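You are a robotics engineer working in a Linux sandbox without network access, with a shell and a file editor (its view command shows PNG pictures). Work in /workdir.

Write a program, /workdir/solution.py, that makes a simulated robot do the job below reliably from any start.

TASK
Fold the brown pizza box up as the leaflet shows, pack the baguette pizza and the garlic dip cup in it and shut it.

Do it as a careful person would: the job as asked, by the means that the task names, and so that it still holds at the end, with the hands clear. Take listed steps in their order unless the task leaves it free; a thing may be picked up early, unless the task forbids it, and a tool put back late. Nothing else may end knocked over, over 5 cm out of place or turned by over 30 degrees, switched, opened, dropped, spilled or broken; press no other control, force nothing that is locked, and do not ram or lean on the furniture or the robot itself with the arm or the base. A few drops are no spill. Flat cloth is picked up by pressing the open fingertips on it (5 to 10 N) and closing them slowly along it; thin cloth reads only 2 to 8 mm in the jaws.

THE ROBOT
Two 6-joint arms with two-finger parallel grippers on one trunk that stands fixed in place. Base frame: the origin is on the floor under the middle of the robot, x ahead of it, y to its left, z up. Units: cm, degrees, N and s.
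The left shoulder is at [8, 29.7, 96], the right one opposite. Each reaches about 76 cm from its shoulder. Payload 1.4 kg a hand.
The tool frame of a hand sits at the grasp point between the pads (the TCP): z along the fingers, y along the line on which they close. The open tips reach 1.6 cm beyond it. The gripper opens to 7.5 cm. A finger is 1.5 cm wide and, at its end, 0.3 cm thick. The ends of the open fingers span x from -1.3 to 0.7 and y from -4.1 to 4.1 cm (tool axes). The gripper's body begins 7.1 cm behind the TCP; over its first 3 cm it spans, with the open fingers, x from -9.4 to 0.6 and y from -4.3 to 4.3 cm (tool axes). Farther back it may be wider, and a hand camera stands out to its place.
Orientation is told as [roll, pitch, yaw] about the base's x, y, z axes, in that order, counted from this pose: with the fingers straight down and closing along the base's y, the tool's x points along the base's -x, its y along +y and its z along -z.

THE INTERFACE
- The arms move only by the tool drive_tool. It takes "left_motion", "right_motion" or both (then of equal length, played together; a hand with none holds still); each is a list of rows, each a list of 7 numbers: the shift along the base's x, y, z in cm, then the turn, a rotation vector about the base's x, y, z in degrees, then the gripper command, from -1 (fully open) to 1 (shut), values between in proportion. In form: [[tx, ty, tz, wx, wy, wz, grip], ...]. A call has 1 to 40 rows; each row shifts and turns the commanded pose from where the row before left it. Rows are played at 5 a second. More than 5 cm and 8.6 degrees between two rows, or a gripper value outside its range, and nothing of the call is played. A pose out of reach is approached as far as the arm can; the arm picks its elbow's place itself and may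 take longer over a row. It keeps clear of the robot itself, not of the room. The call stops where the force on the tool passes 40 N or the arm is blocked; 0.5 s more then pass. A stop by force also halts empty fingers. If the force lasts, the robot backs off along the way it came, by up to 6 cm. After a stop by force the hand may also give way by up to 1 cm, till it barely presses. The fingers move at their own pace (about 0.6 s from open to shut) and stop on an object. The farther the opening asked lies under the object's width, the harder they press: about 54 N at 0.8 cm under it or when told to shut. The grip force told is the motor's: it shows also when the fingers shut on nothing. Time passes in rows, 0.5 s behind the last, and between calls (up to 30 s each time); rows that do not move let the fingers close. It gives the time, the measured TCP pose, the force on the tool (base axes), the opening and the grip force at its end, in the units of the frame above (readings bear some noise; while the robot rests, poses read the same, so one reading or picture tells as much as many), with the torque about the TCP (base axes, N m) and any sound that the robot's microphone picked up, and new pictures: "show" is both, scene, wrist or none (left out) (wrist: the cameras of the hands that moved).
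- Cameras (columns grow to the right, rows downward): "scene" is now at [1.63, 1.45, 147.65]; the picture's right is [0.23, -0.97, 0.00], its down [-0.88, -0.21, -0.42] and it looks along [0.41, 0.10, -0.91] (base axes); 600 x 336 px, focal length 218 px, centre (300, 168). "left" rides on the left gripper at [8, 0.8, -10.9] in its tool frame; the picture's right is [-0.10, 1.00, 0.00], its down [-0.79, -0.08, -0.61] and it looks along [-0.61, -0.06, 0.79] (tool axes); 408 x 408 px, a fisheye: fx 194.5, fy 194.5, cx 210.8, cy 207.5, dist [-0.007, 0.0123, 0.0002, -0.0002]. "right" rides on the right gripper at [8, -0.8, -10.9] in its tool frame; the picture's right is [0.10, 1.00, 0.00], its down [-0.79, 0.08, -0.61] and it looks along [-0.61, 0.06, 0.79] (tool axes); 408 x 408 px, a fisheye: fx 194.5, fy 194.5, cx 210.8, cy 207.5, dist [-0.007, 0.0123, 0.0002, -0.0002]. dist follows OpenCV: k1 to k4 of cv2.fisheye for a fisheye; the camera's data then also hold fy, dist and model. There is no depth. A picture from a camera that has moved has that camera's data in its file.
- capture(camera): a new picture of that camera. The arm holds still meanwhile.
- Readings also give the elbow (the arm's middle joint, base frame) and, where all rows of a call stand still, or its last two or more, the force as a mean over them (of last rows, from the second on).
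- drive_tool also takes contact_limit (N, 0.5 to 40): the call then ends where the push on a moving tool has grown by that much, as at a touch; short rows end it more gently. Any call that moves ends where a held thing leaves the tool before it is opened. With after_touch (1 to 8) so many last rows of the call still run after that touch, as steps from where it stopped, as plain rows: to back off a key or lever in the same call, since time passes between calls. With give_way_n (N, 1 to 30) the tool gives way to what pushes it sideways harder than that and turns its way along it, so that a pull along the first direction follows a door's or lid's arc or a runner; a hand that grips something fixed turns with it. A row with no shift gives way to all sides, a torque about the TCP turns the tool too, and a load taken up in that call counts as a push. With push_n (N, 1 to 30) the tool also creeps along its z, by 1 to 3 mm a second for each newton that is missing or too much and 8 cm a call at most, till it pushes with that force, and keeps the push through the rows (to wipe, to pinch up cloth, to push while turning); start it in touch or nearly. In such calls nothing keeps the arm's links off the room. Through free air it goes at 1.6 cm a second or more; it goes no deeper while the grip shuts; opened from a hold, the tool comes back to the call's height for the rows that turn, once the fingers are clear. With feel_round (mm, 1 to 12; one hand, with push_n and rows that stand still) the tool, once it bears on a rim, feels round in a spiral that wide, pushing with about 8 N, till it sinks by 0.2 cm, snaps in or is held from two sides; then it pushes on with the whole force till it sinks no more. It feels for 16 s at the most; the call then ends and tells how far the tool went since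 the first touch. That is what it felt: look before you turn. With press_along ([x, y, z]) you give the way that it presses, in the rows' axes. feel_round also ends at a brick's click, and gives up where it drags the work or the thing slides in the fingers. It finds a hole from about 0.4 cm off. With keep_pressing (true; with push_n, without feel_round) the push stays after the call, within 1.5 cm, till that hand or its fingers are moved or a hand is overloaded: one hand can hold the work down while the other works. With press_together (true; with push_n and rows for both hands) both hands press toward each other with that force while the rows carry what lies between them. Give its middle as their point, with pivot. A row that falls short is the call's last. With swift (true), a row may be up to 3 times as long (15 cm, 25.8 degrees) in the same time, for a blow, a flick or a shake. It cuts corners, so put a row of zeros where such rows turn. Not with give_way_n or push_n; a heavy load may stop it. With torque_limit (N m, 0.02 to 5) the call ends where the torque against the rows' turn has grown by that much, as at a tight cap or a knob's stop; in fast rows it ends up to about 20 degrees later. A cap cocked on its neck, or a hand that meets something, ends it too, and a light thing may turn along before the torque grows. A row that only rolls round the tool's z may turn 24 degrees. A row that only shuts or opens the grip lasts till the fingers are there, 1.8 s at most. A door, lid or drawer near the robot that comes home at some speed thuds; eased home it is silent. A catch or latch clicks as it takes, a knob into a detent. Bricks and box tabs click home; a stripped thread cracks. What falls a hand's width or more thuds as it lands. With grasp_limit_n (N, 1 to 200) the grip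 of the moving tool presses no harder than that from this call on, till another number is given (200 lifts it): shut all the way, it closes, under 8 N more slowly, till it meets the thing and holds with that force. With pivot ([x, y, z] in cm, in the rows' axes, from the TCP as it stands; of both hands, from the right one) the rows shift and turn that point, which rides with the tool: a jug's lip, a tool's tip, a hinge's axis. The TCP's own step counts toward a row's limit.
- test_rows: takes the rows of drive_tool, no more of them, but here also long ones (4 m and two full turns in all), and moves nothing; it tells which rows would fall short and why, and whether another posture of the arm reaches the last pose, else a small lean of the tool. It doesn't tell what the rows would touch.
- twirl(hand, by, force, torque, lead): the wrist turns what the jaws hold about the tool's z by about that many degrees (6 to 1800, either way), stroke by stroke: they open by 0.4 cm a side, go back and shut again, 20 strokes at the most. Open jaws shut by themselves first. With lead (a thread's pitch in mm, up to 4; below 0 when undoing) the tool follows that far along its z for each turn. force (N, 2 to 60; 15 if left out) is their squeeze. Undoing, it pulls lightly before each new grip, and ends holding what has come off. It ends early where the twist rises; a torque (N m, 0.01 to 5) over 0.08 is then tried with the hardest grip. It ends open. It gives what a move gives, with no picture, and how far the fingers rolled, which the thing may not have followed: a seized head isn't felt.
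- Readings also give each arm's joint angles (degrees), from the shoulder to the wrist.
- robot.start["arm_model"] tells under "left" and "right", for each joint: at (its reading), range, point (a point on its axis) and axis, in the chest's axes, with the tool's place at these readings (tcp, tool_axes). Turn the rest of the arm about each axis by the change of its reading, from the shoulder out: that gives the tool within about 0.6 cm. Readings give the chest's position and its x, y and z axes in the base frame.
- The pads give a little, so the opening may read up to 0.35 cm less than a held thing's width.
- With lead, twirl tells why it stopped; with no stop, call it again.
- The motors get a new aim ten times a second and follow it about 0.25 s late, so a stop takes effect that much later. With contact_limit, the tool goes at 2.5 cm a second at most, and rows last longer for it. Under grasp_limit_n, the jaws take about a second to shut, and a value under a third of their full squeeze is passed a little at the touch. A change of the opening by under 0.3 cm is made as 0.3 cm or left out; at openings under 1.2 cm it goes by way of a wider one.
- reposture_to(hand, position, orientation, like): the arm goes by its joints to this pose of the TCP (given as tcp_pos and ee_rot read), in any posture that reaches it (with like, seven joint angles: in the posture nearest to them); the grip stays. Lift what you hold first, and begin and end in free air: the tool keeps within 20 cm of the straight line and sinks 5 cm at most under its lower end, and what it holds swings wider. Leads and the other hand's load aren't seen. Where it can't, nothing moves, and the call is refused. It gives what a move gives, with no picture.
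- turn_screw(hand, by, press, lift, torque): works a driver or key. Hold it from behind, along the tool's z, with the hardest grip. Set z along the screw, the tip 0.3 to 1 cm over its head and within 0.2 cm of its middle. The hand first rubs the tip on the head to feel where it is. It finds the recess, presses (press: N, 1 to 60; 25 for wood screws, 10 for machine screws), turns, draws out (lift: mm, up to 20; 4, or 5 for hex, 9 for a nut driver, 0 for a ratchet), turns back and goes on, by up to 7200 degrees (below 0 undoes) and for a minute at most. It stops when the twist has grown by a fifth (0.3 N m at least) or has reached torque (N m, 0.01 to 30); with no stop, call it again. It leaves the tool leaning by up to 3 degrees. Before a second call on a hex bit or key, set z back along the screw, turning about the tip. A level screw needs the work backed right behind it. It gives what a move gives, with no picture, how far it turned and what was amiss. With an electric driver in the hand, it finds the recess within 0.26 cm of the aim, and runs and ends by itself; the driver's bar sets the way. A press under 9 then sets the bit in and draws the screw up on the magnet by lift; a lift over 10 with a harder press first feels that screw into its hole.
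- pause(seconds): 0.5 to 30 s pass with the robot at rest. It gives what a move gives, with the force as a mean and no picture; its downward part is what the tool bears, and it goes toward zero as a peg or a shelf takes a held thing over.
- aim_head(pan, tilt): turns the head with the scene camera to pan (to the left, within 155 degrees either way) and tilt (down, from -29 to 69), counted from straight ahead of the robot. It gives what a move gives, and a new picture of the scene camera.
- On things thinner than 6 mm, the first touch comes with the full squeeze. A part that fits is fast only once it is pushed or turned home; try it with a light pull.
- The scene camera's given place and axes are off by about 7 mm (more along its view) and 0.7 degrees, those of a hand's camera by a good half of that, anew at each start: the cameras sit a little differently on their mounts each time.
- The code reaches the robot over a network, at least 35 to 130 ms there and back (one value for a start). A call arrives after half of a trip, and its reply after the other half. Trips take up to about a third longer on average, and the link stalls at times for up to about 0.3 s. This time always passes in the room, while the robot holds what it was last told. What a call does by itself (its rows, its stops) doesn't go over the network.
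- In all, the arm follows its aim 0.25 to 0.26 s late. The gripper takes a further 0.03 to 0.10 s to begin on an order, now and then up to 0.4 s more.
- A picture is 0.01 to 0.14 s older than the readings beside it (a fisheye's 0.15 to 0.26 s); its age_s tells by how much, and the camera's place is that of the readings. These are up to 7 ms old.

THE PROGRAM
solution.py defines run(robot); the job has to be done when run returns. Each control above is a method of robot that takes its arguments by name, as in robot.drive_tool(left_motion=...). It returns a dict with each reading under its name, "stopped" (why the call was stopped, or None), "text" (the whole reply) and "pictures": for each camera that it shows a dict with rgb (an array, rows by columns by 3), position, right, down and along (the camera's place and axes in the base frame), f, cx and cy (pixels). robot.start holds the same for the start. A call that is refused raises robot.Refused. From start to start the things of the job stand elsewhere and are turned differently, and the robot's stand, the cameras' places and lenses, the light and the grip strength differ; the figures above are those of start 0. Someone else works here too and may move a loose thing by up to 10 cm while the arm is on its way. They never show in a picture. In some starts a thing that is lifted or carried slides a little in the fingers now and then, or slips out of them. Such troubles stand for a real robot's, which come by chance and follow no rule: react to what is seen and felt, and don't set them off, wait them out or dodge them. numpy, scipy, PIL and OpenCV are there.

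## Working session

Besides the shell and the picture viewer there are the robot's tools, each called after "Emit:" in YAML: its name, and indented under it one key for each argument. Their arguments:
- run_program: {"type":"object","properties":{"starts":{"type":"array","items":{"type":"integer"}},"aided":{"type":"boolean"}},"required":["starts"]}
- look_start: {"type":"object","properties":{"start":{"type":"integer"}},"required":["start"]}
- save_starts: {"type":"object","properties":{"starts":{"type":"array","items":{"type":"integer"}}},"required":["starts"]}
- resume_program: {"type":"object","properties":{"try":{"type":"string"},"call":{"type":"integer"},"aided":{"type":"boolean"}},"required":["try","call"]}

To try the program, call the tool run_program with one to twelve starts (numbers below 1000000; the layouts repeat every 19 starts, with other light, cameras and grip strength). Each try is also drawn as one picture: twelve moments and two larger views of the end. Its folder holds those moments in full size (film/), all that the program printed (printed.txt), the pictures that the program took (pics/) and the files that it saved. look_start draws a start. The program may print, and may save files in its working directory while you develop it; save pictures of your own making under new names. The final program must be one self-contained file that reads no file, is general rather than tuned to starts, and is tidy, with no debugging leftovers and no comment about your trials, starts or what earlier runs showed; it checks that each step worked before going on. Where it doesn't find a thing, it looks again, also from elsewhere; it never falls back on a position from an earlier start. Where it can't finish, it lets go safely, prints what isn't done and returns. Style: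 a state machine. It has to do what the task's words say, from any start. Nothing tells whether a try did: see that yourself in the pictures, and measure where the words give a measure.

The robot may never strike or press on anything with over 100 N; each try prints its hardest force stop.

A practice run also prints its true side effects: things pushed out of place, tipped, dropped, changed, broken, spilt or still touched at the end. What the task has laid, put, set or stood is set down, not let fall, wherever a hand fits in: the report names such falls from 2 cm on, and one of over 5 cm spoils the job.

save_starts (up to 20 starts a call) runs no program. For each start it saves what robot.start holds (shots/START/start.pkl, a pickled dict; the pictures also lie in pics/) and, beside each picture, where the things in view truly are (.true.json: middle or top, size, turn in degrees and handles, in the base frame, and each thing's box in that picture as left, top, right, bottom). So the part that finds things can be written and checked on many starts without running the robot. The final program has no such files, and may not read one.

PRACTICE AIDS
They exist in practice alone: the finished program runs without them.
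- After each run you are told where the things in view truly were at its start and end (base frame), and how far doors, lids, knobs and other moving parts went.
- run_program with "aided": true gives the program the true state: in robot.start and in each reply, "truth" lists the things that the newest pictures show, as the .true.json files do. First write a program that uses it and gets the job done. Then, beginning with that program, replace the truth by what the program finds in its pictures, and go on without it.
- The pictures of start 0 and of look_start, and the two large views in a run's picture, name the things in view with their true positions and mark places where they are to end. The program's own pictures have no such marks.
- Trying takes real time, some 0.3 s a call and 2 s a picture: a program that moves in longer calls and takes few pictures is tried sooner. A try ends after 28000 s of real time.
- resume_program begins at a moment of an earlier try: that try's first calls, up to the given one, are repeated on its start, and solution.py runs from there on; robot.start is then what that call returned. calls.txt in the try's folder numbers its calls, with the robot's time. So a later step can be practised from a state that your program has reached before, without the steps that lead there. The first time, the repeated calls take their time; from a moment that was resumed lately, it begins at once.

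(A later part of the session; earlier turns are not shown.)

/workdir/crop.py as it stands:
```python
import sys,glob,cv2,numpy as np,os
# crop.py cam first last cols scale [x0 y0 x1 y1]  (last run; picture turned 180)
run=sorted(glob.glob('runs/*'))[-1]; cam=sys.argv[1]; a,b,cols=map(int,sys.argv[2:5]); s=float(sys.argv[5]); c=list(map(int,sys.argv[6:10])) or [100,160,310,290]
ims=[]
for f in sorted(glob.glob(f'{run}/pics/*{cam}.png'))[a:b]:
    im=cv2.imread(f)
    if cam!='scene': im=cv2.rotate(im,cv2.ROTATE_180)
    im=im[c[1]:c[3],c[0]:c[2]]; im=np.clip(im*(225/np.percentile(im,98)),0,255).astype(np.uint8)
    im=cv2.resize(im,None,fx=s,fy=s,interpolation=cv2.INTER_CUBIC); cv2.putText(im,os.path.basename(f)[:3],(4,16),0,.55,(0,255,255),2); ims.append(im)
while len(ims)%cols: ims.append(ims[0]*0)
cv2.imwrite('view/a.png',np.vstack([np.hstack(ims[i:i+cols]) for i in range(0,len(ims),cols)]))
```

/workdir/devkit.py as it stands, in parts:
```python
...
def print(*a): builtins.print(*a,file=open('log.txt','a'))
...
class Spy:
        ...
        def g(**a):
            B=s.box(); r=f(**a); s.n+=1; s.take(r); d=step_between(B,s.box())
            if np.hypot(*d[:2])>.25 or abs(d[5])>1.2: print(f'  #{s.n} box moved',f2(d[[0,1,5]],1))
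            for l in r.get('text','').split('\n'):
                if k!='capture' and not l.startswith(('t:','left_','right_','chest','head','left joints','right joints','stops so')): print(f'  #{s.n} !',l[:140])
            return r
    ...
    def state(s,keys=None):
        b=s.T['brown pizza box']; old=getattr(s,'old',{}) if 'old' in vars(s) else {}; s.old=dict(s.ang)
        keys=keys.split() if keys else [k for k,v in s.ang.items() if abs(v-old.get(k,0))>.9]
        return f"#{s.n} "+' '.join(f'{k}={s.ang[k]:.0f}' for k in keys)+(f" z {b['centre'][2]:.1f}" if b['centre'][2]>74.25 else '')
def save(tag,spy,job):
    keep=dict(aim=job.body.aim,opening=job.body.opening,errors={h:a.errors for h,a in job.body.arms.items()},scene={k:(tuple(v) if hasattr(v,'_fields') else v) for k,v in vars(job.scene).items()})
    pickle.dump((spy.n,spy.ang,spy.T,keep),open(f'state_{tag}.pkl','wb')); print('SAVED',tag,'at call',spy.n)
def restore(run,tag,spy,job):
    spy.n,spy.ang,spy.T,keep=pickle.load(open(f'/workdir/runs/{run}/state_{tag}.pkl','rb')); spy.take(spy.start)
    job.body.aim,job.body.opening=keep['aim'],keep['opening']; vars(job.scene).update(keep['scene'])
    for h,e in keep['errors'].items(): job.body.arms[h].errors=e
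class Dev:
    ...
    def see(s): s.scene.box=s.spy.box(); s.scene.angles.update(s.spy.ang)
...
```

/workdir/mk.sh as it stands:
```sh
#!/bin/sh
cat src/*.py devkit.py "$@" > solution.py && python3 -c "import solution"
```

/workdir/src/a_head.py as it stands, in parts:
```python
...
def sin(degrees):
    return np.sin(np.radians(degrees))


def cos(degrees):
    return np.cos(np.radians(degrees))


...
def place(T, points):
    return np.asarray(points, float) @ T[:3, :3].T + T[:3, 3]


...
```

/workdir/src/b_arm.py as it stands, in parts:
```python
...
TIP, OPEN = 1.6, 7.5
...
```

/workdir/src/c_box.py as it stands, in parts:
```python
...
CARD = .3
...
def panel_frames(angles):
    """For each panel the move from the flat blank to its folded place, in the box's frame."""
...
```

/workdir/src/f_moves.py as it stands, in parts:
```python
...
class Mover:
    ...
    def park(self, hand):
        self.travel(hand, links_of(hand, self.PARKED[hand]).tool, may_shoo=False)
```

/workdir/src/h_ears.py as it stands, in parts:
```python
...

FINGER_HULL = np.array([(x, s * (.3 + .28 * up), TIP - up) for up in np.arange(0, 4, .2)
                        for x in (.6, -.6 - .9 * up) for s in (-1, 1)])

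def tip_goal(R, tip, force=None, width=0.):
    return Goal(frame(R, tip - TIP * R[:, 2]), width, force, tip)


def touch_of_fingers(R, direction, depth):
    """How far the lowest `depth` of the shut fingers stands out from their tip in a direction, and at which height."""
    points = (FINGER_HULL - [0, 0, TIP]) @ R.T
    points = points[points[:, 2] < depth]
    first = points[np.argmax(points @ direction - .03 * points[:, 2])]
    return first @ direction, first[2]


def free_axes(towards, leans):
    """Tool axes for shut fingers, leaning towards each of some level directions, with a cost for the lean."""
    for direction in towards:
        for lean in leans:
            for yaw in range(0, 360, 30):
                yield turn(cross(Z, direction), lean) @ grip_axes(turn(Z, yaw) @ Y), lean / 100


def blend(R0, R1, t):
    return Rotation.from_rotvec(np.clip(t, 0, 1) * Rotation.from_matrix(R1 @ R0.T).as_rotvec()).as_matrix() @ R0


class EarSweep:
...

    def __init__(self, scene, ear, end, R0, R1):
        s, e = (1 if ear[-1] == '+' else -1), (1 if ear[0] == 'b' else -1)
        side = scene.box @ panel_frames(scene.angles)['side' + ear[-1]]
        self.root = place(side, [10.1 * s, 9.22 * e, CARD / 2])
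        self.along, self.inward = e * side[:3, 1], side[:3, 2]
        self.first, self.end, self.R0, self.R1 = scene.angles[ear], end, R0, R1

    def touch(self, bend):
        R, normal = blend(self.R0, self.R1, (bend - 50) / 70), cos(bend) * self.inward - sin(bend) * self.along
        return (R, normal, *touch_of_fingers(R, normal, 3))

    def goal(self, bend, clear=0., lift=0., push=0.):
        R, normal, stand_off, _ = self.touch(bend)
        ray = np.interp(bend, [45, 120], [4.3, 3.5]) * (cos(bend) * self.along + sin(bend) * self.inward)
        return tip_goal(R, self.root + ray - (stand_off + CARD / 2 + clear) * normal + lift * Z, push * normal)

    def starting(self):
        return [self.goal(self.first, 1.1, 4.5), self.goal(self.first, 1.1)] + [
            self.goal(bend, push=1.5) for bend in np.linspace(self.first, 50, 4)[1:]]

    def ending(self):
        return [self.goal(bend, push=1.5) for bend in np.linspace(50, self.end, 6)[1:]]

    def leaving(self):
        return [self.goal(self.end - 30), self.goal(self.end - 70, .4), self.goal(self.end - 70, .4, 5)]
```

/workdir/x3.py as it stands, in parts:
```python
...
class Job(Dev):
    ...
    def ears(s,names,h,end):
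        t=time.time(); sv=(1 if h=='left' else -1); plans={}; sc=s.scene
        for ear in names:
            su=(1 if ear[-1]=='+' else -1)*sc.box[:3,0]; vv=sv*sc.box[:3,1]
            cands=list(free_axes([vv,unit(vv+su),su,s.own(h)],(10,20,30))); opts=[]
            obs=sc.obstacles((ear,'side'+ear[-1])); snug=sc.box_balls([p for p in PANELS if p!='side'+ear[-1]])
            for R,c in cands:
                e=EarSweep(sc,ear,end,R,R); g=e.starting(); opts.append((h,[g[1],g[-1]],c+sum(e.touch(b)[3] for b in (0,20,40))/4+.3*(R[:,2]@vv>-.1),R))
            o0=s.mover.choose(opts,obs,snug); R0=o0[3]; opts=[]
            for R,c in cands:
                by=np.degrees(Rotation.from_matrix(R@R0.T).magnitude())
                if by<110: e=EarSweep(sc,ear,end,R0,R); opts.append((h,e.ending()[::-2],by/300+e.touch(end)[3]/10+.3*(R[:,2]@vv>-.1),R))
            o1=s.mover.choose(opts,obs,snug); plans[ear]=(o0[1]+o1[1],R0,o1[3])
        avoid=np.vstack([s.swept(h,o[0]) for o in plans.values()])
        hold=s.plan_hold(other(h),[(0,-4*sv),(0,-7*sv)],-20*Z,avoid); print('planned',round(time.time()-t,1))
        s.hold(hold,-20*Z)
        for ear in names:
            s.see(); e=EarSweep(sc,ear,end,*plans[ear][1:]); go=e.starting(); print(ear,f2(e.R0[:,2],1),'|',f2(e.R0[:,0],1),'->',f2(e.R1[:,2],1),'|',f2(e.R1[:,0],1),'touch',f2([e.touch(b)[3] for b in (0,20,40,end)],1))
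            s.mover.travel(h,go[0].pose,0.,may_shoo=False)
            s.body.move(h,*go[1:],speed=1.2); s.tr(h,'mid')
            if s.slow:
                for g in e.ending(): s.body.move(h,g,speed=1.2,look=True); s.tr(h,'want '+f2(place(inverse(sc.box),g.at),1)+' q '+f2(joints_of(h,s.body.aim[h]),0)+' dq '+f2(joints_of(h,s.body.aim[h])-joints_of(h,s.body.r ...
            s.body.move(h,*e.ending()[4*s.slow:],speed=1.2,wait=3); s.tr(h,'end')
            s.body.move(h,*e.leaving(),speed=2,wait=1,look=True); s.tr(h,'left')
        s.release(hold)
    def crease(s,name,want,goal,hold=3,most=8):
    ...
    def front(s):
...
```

Emit:
resume_program:
  try: "033_start14"
  call: 62
  aided: true

```text
start 14: the program ran to its end; ended at 224 s after 14 calls; force stops 0; side effects: none; picture: runs/035_start14/film.png
truly, at the start (base frame, cm): brown pizza box middle [42.3, 7.5, 74.1], turned 5.0 degrees; baguette pizza middle [42.9, -18.7, 75.3], turned 151.0 degrees; brown pizza box inside top [42.3, 7.6, 74.3], turned 5.0 degrees; garlic dip cup middle [59.8, -13.9, 75.4], turned -13.0 degrees; brown pizza box left side middle [31.2, 6.5, 74.1], turned to 0.0 degrees (shut 90.0, open 0.0); brown pizza box left back ear middle [30.2, 18.1, 74.1], turned to 0.0 degrees (shut 90.0, open 0.0); brown pizza box back wall middle [41.3, 19.2, 74.1], turned to -0.0 degrees (shut 90.0, open 0.0); brown pizza box left front ear middle [32.2, -5.4, 74.1], turned to -0.0 degrees (shut 90.0, open 0.0); brown pizza box left lid wing middle [30.1, 29.7, 74.1], turned to 0.0 degrees (shut 90.0, open 0.0); brown pizza box inner wall middle [43.8, -9.1, 74.1], turned to 0.0 degrees (shut 90.0, open 0.0); brown pizza box front wall middle [43.4, -4.2, 74.1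], turned to -0.0 degrees (shut 90.0, open 0.0); brown pizza box lid middle [40.4, 30.3, 74.1], turned to 0.0 degrees (shut 90.0, open 0.0); brown pizza box wall top middle [43.6, -6.7, 74.1], turned to 0.0 degrees (shut 90.0, open 0.0); brown pizza box right side middle [53.5, 8.4, 74.1], turned to 0.0 degrees (shut 90.0, open 0.0); brown pizza box right back ear middle [52.5, 20.1, 74.1], turned to 0.0 degrees (shut 90.0, open 0.0); brown pizza box right lid wing middle [50.6, 31.5, 74.1], turned to 0.0 degrees (shut 90.0, open 0.0)
truly, at the end (base frame, cm): brown pizza box middle [42.1, 7.4, 74.2], turned 5.0 degrees; baguette pizza middle [37.0, -21.8, 75.3], turned 150.0 degrees; brown pizza box inside top [42.1, 7.6, 74.3], turned 5.0 degrees; garlic dip cup middle [59.8, -13.9, 75.4], turned -13.0 degrees; brown pizza box left front ear middle [35.4, -4.7, 76.4], turned to 31.9 degrees (shut 90.0, open 0.0); brown pizza box wall top middle [43.3, -6.7, 74.2], turned to 0.0 degrees (shut 90.0, open 0.0); brown pizza box front wall middle [43.1, -4.2, 74.2], turned to 0.0 degrees (shut 90.0, open 0.0); brown pizza box back wall middle [41.1, 19.1, 74.1], turned to -0.0 degrees (shut 90.0, open 0.0); brown pizza box inner wall middle [43.6, -9.2, 74.2], turned to -0.0 degrees (shut 90.0, open 0.0); brown pizza box left side middle [33.0, 6.7, 76.3], turned to 86.5 degrees (shut 90.0, open 0.0); brown pizza box right side middle [51.2, 8.2, 76.3], turned to 88.7 degrees (shut 90.0, open 0.0); brown pizza box left back ear middle [31.6, 18.2, 76.3], turned to -9.4 degrees (shut 90.0, open 0.0); brown pizza box right back ear middle [51.1, 19.7, 76.3], turned to -22.4 degrees (shut 90.0, open 0.0); brown pizza box right front ear middle [53.2, -3.4, 76.3], turned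 to -22.5 degrees (shut 90.0, open 0.0); brown pizza box lid middle [40.1, 30.3, 74.1], turned to 0.0 degrees (shut 90.0, open 0.0); brown pizza box left lid wing middle [29.9, 29.7, 74.2], turned to 0.0 degrees (shut 90.0, open 0.0)
truly, parts that move: brown pizza box left side turns from 90 (shut) to 0 (open) degrees: 0 at the start, 0 to 92.5 on the way, 86.5 at the end; brown pizza box left back ear turns from 90 (shut) to 0 (open) degrees: 0 at the start, -9.4 to 0 on the way, -9.4 at the end; brown pizza box back wall turns from 90 (shut) to 0 (open) degrees: -0 at the start, -0 to -0 on the way, -0 at the end; brown pizza box left front ear turns from 90 (shut) to 0 (open) degrees: -0 at the start, -9.1 to 57.3 on the way, 31.9 at the end; brown pizza box left lid wing turns from 90 (shut) to 0 (open) degrees: 0 at the start, 0 to 0 on the way, 0 at the end; brown pizza box inner wall turns from 90 (shut) to 0 (open) degrees: 0 at the start, 0 to 0 on the way, -0 at the end; brown pizza box front wall turns from 90 (shut) to 0 (open) degrees: -0 at the start, -0 to 0.1 on the way, 0 at the end; brown pizza box lid turns from 90 (shut) to 0 (open) degrees: 0 at the start, 0 to 0 on the way, 0 at the end
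```

```bash
cd /workdir && W=190 ./L; python3 crop.py right 0 6 3 1.3 40 100 370 340
```

```text
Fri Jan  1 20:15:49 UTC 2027
== runs/035_start14
planned 0.3
  hold tip 0.2 3.9 0.5 F -0 0 -23 w 0.00 g 5 #66 side-=86 bear-=-9 fear-=-9 side+=89 bear+=-22 fear+=-22
fear- 0.3 0.4 -0.9 | 0.5 -0.8 -0.2 -> -0.0 0.5 -0.9 | -0.5 -0.8 -0.4 touch 0.0 0.0 0.2 -0.2
  mid tip -6.4 -12.2 1.8 F 2 2 0 w 0.00 g 42 #68 fear-=52
  want -5.9 -12.2 1.4 q 39 28 125 -1 12 -60 dq -0 0 -1 -2 0 0 tip -6.8 -12.2 1.2 F 1 1 1 w 0.00 g 43 #69 side-=92 fear-=55
  want -5.3 -11.0 1.4 q 37 33 113 11 19 -45 dq -0 1 -1 -6 0 -0 tip -8.2 -12.1 1.1 F 7 5 -3 w 0.00 g 42 #70 
  want -5.3 -9.3 1.4 q 35 39 104 19 25 -30 dq 1 1 -1 -9 1 -0 tip -9.4 -11.5 1.4 F 6 5 -4 w 0.00 g 42 #71 
  want -6.1 -7.5 1.4 q 35 41 102 21 29 -19 dq 2 2 -1 -10 3 0 tip -9.9 -11.0 1.6 F 4 10 -10 w 0.00 g 42 #72 
  want -6.8 -6.5 1.3 q 37 41 103 20 28 -18 dq 2 2 -1 -10 4 0 tip -9.8 -10.9 1.7 F 2 11 -12 w 0.00 g 42 #73 fear-=57
  end tip -9.8 -10.9 1.7 F 1 11 -10 w 0.00 g 42 #74 
  left tip -6.1 -12.2 6.2 F 0 -1 0 w 0.00 g 43 #75 side-=86 fear-=32
```

View /workdir/view/a.png

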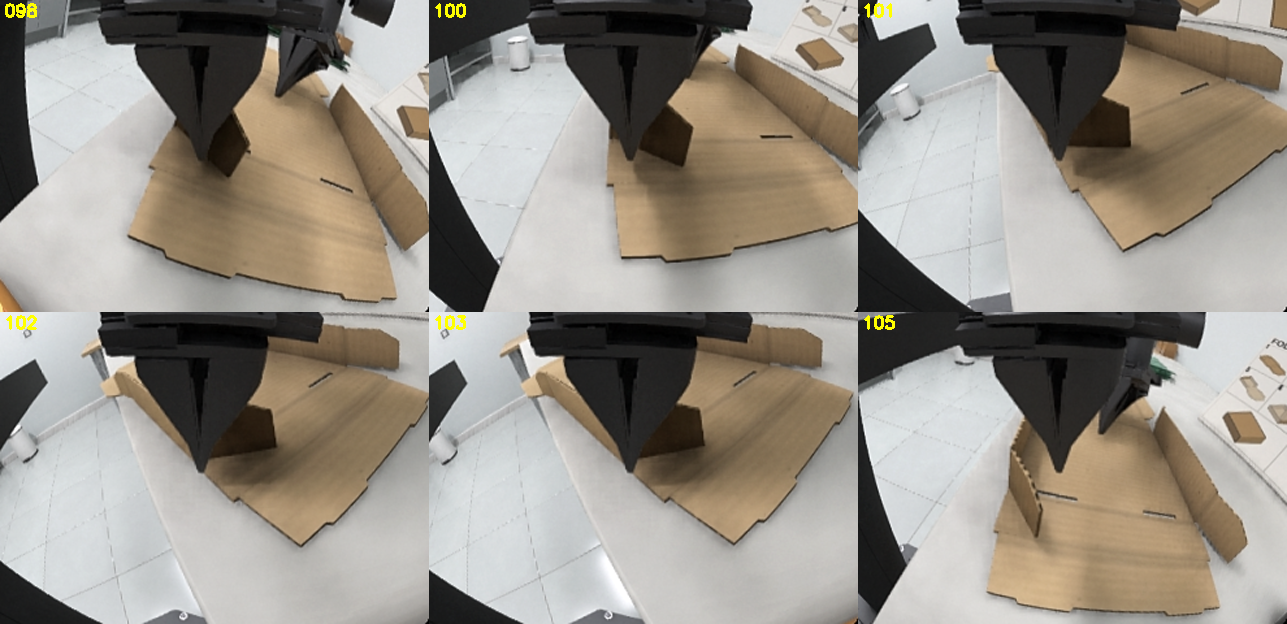

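```bash
cd /workdir
python3 - <<'E'
s=open('/workdir/src/h_ears.py').read()
a=s.index('def touch_of_fingers'); b=s.index('def free_axes')
s=s[:a]+s[b:]
a=s.index('    def __init__(self, scene, ear')
s=s[:a]+'''    def __init__(self, scene, ear, end, R0, R1):
        s, e = (1 if ear[-1] == '+' else -1), (1 if ear[0] == 'b' else -1)
        side = scene.box @ panel_frames(scene.angles)['side' + ear[-1]]
        self.root = place(side, [10.2 * s, 9.22 * e, CARD / 2])
        self.along, self.inward, self.up = e * side[:3, 1], side[:3, 2], s * side[:3, 0]
        self.length = 4.87 if e > 0 else 5.45
        self.first, self.end, self.R0, self.R1 = scene.angles[ear], end, R0, R1

    def touch(self, bend):
        """Axes, fingertip and push at this bend, and the height of the touch over its distance from the crease."""
        R = blend(self.R0, self.R1, (bend - 85) / 50)
        ray, normal = cos(bend) * self.along + sin(bend) * self.inward, cos(bend) * self.inward - sin(bend) * self.along
        radius = self.length - np.interp(bend, [80, 140], [1.3, 1.8])
        points = (FINGER_HULL - [0, 0, TIP]) @ R.T @ np.array([ray, self.up, normal]).T + [radius, 0, 0]
        points = points[(points[:, 1] < 2.9) & (points[:, 0] < self.length)]
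        out, height, stand_off = points[np.argmax(points[:, 2] - .03 * points[:, 1])]
        return R, self.root + radius * ray - (stand_off + CARD / 2) * normal, normal, (height + 1) / max(out, .5)

    def tipping(self):
        return np.mean([self.touch(bend)[3] for bend in (10, 35, 60, 85)])

    def goal(self, bend, clear=0., lift=0., push=0.):
        R, tip, normal, _ = self.touch(bend)
        return tip_goal(R, tip - clear * normal + lift * Z, push * normal)

    def starting(self):
        return [self.goal(self.first, 1.2, 4.5), self.goal(self.first, 1.2)] + [
            self.goal(bend, push=2) for bend in np.linspace(self.first, 85, 7)[1:]]

    def ending(self):
        return [self.goal(bend, push=2) for bend in np.linspace(85, self.end, 5)[1:]]

    def leaving(self):
        return [self.goal(self.end - 30), self.goal(self.end - 65, .5), self.goal(self.end - 65, .5, 5)]
'''
s=s.replace("""FINGER_HULL = np.array([(x, s * (.3 + .28 * up), TIP - up) for up in np.arange(0, 4, .2)
                        for x in (.6, -.6 - .9 * up) for s in (-1, 1)])""","""FINGER_HULL = np.array([(x, s * (.3 + .28 * up), TIP - up) for up in np.arange(0, 4.5, .25)
                        for x in np.linspace(.6, -.6 - .9 * up, 4) for s in (-1, 1)])""")
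open('/workdir/src/h_ears.py','w').write(s)
s=open('/workdir/x3.py').read()
s=s.replace("[g[1],g[-1]],c+sum(e.touch(b)[3] for b in (0,20,40))/4+","[g[1],g[-1]],c+2*e.tipping()+").replace("by/300+e.touch(end)[3]/10+","by/200+e.touch(end)[3]/3+").replace("for b in (0,20,40,end)","for b in (10,35,60,85,end)").replace("[4*s.slow:]","[3*s.slow:]")
open('/workdir/x3.py','w').write(s)
E
cat > r.py <<'E'
def run(robot):
    j=Job(robot); restore('033_start14','a',j.spy,j); j.see()
    j.mover.park('left')
    j.ears(('fear-','fear+'),'right',146)
    j.mover.park('right');j.mover.park('left')
    j.ears(('bear-','bear+'),'left',150); j.mover.park('left')
    if min(j.spy.ang['fear-'],j.spy.ang['fear+'])<55: return
    j.crease('inner',13,165,3,4); j.mover.park('right'); j.mover.park('left'); save('b',j.spy,j); print(j.spy.state('side- side+ fear- fear+ bear- bear+ top inner'))
    j.front(); save('c',j.spy,j)
E
./mk.sh x3.py r.py
```

```text
(no output)
```

Emit:
resume_program:
  try: "033_start14"
  call: 62
  aided: true

```text
start 14: the program ran to its end; ended at 374 s after 62 calls; force stops 0; side effects: none; picture: runs/036_start14/film.png
truly, at the start (base frame, cm): brown pizza box middle [42.3, 7.5, 74.1], turned 5.0 degrees; baguette pizza middle [42.9, -18.7, 75.3], turned 151.0 degrees; brown pizza box inside top [42.3, 7.6, 74.3], turned 5.0 degrees; garlic dip cup middle [59.8, -13.9, 75.4], turned -13.0 degrees; brown pizza box left side middle [31.2, 6.5, 74.1], turned to 0.0 degrees (shut 90.0, open 0.0); brown pizza box left back ear middle [30.2, 18.1, 74.1], turned to 0.0 degrees (shut 90.0, open 0.0); brown pizza box back wall middle [41.3, 19.2, 74.1], turned to -0.0 degrees (shut 90.0, open 0.0); brown pizza box left front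 ear middle [32.2, -5.4, 74.1], turned to -0.0 degrees (shut 90.0, open 0.0); brown pizza box left lid wing middle [30.1, 29.7, 74.1], turned to 0.0 degrees (shut 90.0, open 0.0); brown pizza box inner wall middle [43.8, -9.1, 74.1], turned to 0.0 degrees (shut 90.0, open 0.0); brown pizza box front wall middle [43.4, -4.2, 74.1], turned to -0.0 degrees (shut 90.0, open 0.0); brown pizza box lid middle [40.4, 30.3, 74.1], turned to 0.0 degrees (shut 90.0, open 0.0); brown pizza box wall top middle [43.6, -6.7, 74.1], turned to 0.0 degrees (shut 90.0, open 0.0); brown pizza box right side middle [53.5, 8.4, 74.1], turned to 0.0 degrees (shut 90.0, open 0.0); brown pizza box right back ear middle [52.5, 20.1, 74.1], turned to 0.0 degrees (shut 90.0, open 0.0); brown pizza box right lid wing middle [50.6, 31.5, 74.1], turned to 0.0 degrees (shut 90.0, open 0.0)
truly, at the end (base frame, cm): brown pizza box middle [42.1, 7.1, 74.2], turned 5.0 degrees; baguette pizza middle [37.0, -21.8, 75.3], turned 149.0 degrees; brown pizza box inside top [42.1, 7.3, 74.3], turned 5.0 degrees; garlic dip cup middle [59.8, -13.9, 75.4], turned -13.0 degrees; brown pizza box inner wall middle [43.2, -5.0, 80.1], turned to 5.5 degrees (shut 90.0, open 0.0); brown pizza box wall top middle [43.2, -5.3, 77.7], turned to 43.2 degrees (shut 90.0, open 0.0); brown pizza box front wall middle [43.0, -3.9, 75.8], turned to 48.0 degrees (shut 90.0, open 0.0); brown pizza box left back ear middle [34.4, 15.7, 76.5], turned to 90.7 degrees (shut 90.0, open 0.0); brown pizza box right front ear middle [49.4, -1.8, 76.5], turned to 82.8 degrees (shut 90.0, open 0.0); brown pizza box left front ear middle [36.3, -3.1, 76.6], turned to 81.5 degrees (shut 90.0, open 0.0); brown pizza box back wall middle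 [41.0, 18.8, 74.2], turned to 0.0 degrees (shut 90.0, open 0.0); brown pizza box right back ear middle [48.0, 17.1, 76.5], turned to 85.3 degrees (shut 90.0, open 0.0); brown pizza box left side middle [32.8, 6.3, 76.3], turned to 84.0 degrees (shut 90.0, open 0.0); brown pizza box right side middle [51.3, 7.9, 76.3], turned to 85.5 degrees (shut 90.0, open 0.0); brown pizza box lid middle [40.0, 30.0, 74.2], turned to -0.0 degrees (shut 90.0, open 0.0); brown pizza box left lid wing middle [29.8, 29.3, 74.2], turned to 0.0 degrees (shut 90.0, open 0.0)
truly, parts that move: brown pizza box left side turns from 90 (shut) to 0 (open) degrees: 0 at the start, 0 to 86.3 on the way, 84 at the end; brown pizza box left back ear turns from 90 (shut) to 0 (open) degrees: 0 at the start, -9.4 to 172 on the way, 90.7 at the end; brown pizza box back wall turns from 90 (shut) to 0 (open) degrees: -0 at the start, -0 to -0 on the way, 0 at the end; brown pizza box left front ear turns from 90 (shut) to 0 (open) degrees: -0 at the start, -9.1 to 152.2 on the way, 81.5 at the end; brown pizza box left lid wing turns from 90 (shut) to 0 (open) degrees: 0 at the start, 0 to 0 on the way, 0 at the end; brown pizza box inner wall turns from 90 (shut) to 0 (open) degrees: 0 at the start, 0 to 17.1 on the way, 5.5 at the end; brown pizza box front wall turns from 90 (shut) to 0 (open) degrees: -0 at the start, -0.1 to 93.2 on the way, 48 at the end; brown pizza box lid turns from 90 (shut) to 0 (open) degrees: 0 at the start, 0 to 0 on the way, -0 at the end
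```

```bash
cd /workdir && ./L
```

```text
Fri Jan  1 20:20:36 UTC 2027
== runs/036_start14
planned 0.9
  hold tip 0.2 3.9 0.3 F -1 1 -22 w 0.00 g 5 #66 side-=86 bear-=-9 fear-=-9 side+=89 bear+=-22 fear+=-22
fear- 0.2 0.2 -0.9 | -0.5 0.9 0.1 -> -0.0 0.2 -1.0 | -0.5 0.9 0.2 touch 0.3 0.3 0.3 0.3 0.3
  mid tip -5.1 -9.7 1.9 F 3 3 -1 w 0.00 g 42 #68 fear-=91
  end tip -7.4 -6.6 1.5 F 1 1 -0 w 0.00 g 43 #69 side-=81 fear-=152
  left tip -5.6 -11.2 6.4 F 0 0 1 w 0.00 g 42 #70 fear-=79
fear+ 0.3 0.4 -0.9 | -0.5 0.8 0.1 -> 0.3 0.4 -0.9 | -0.5 0.8 0.1 touch 0.6 0.4 0.2 0.3 0.3
  mid tip 4.7 -9.7 1.5 F -1 1 -0 w 0.00 g 42 #72 side+=86 fear+=91
  end tip 7.5 -6.1 2.5 F 1 1 0 w 0.00 g 42 #73 side+=80 fear+=158
  left tip 4.9 -11.2 6.0 F -0 0 0 w 0.00 g 42 #74 fear+=82
planned 0.6
  hold tip 0.4 -3.9 0.5 F -2 1 -21 w 0.00 g 42 #80 
bear- 0.0 -0.3 -0.9 | -0.0 -0.9 0.3 -> 0.0 -0.3 -0.9 | -0.5 -0.8 0.3 touch 0.9 0.8 0.3 0.3 0.4
  mid tip -6.3 10.2 1.8 F -0 -1 0 w 0.00 g 5 #82 side-=85 bear-=88
  end tip -8.2 7.1 1.4 F -1 0 1 w 0.00 g 5 #83 side-=80 bear-=172
  left tip -6.4 10.9 6.5 F 0 -0 0 w 0.00 g 5 #84 bear-=91
bear+ 0.0 -0.5 -0.9 | -1.0 -0.0 -0.0 -> 0.3 -0.2 -0.9 | -0.5 -0.9 0.0 touch 0.9 0.3 0.3 0.2 0.5
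  mid tip 5.4 9.5 1.5 F -0 -0 1 w 0.00 g 5 #86 side+=82 bear+=93
  end tip 7.8 6.6 1.8 F -0 -1 -0 w 0.00 g 5 #87 side+=78 bear+=165
  left tip 5.3 10.5 6.3 F 1 0 1 w 0.00 g 5 #88 bear+=85
STROKE inner 0 right -1 15 0 a 2.3 end 60
  take in -2.92 0.39 out 4.12 0.13 t -2 F -3 -22 w 7.04 g 5 #94 
  bend in -2.78 0.15 out 2.65 2.96 t 27 F -5 -26 w 6.11 g 9 #95 inner=16 top=28
STROKE inner 10 right -1 0 -1.9 a 2.3 end 60
  take in -2.40 0.09 out 4.33 -0.15 t -2 F -2 -22 w 6.73 g 5 #100 inner=1 top=9
  bend in -2.25 0.01 out 2.81 2.72 t 28 F -3 -26 w 5.74 g 9 #101 inner=17 top=37
SAVED b at call 104
#104 side-=80 side+=78 fear-=79 fear+=82 bear-=91 bear+=85 top=14 inner=2
ROLL 1 0
  hold tip -0.1 3.6 0.3 F -1 -4 -26 w 0.00 g 5 #107 
  land L -17.8 0.5 U -17.8 0.5 t 46 F 3 0 w 0.00 g 0 #110 front=-0 top=14 inner=3 fear-=79 fear+=82 side-=80 side+=78
  raise L -15.4 4.9 U -15.4 4.9 t 47 F 4 2 w 0.00 g 0 #111 front=20 top=32 inner=12 fear-=79 fear+=82 side-=80 side+=78
  raise L -13.8 4.5 U -11.6 6.9 t 46 F 3 -1 w 3.29 g 0 #112 front=59 top=28 inner=10 fear-=82 fear+=82 side-=80 side+=78
  raise L -11.1 3.9 U -8.0 7.0 t 45 F 2 -2 w 4.40 g 0 #113 front=90 top=26 inner=9 fear-=93 fear+=93 side-=80 side+=78
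  turn L -10.3 3.5 U -7.0 6.0 t 37 F 1 -7 w 4.15 g 1 #114 front=93 top=45 inner=13 fear-=108 fear+=106 side-=80 side+=78
  turn L -10.3 3.4 U -6.8 5.7 t 32 F 1 -7 w 4.15 g 2 #115 front=93 top=55 inner=14 fear-=107 fear+=108 side-=80 side+=80
  turn L -10.3 4.0 U -6.8 5.6 t 24 F 1 -10 w 3.88 g 1 #116 front=93 top=56 inner=14 fear-=107 fear+=108 side-=80 side+=80
  turn L -10.0 4.5 U -6.6 5.3 t 14 F 4 -10 w 3.47 g 0 #117 front=93 top=62 inner=16 fear-=109 fear+=109 side-=82 side+=82
  turn L -9.6 4.7 U -6.6 5.1 t 6 F 6 -10 w 3.04 g 0 #118 front=92 top=66 inner=16 fear-=109 fear+=110 side-=83 side+=83
  turn L -8.8 5.0 U -6.6 5.0 t 1 F 4 -9 w 2.17 g 0 #119 front=92 top=68 inner=16 fear-=110 fear+=110 side-=84 side+=84
  turn L -8.3 5.1 U -6.5 5.2 t 1 F 4 -9 w 1.74 g 0 #120 front=92 top=69 inner=16 fear-=110 fear+=110 side-=85 side+=84
  pinch L -7.4 5.0 U -7.4 5.0 t 3 F 1 -9 w 0.00 g 33 #121 front=91 top=74 inner=12 fear-=108 fear+=108 side-=86 side+=86
  left L -12.1 8.0 U -7.1 7.9 t -0 F 2 0 w 4.96 g 0 #123 front=48 top=43 inner=6 fear-=82 fear+=83 side-=84 side+=86
SAVED c at call 124
```

```bash
cd /workdir && ls && wc -l src/*.py devkit.py x3.py r.py mk.sh L
```

```text
L
cal.pkl
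cal1.py
cal2.py
cal3.py
cal4.py
crop.py
dev.py
devkit.py
errors.pkl
kin.py
lib.py
mk.sh
model.py
old
pics
plan_dev.py
r.py
runs
sheet.py
shots
solution.py
src
start0
t.py
view
vis_dev.py
x1.py
x2.py
x3.py
   68 src/a_head.py
  219 src/b_arm.py
   85 src/c_box.py
  110 src/f_moves.py
   95 src/g_fold.py
   63 src/h_ears.py
   49 src/i_front.py
   52 devkit.py
   89 x3.py
    9 r.py
    2 mk.sh
    2 L
  843 total
```

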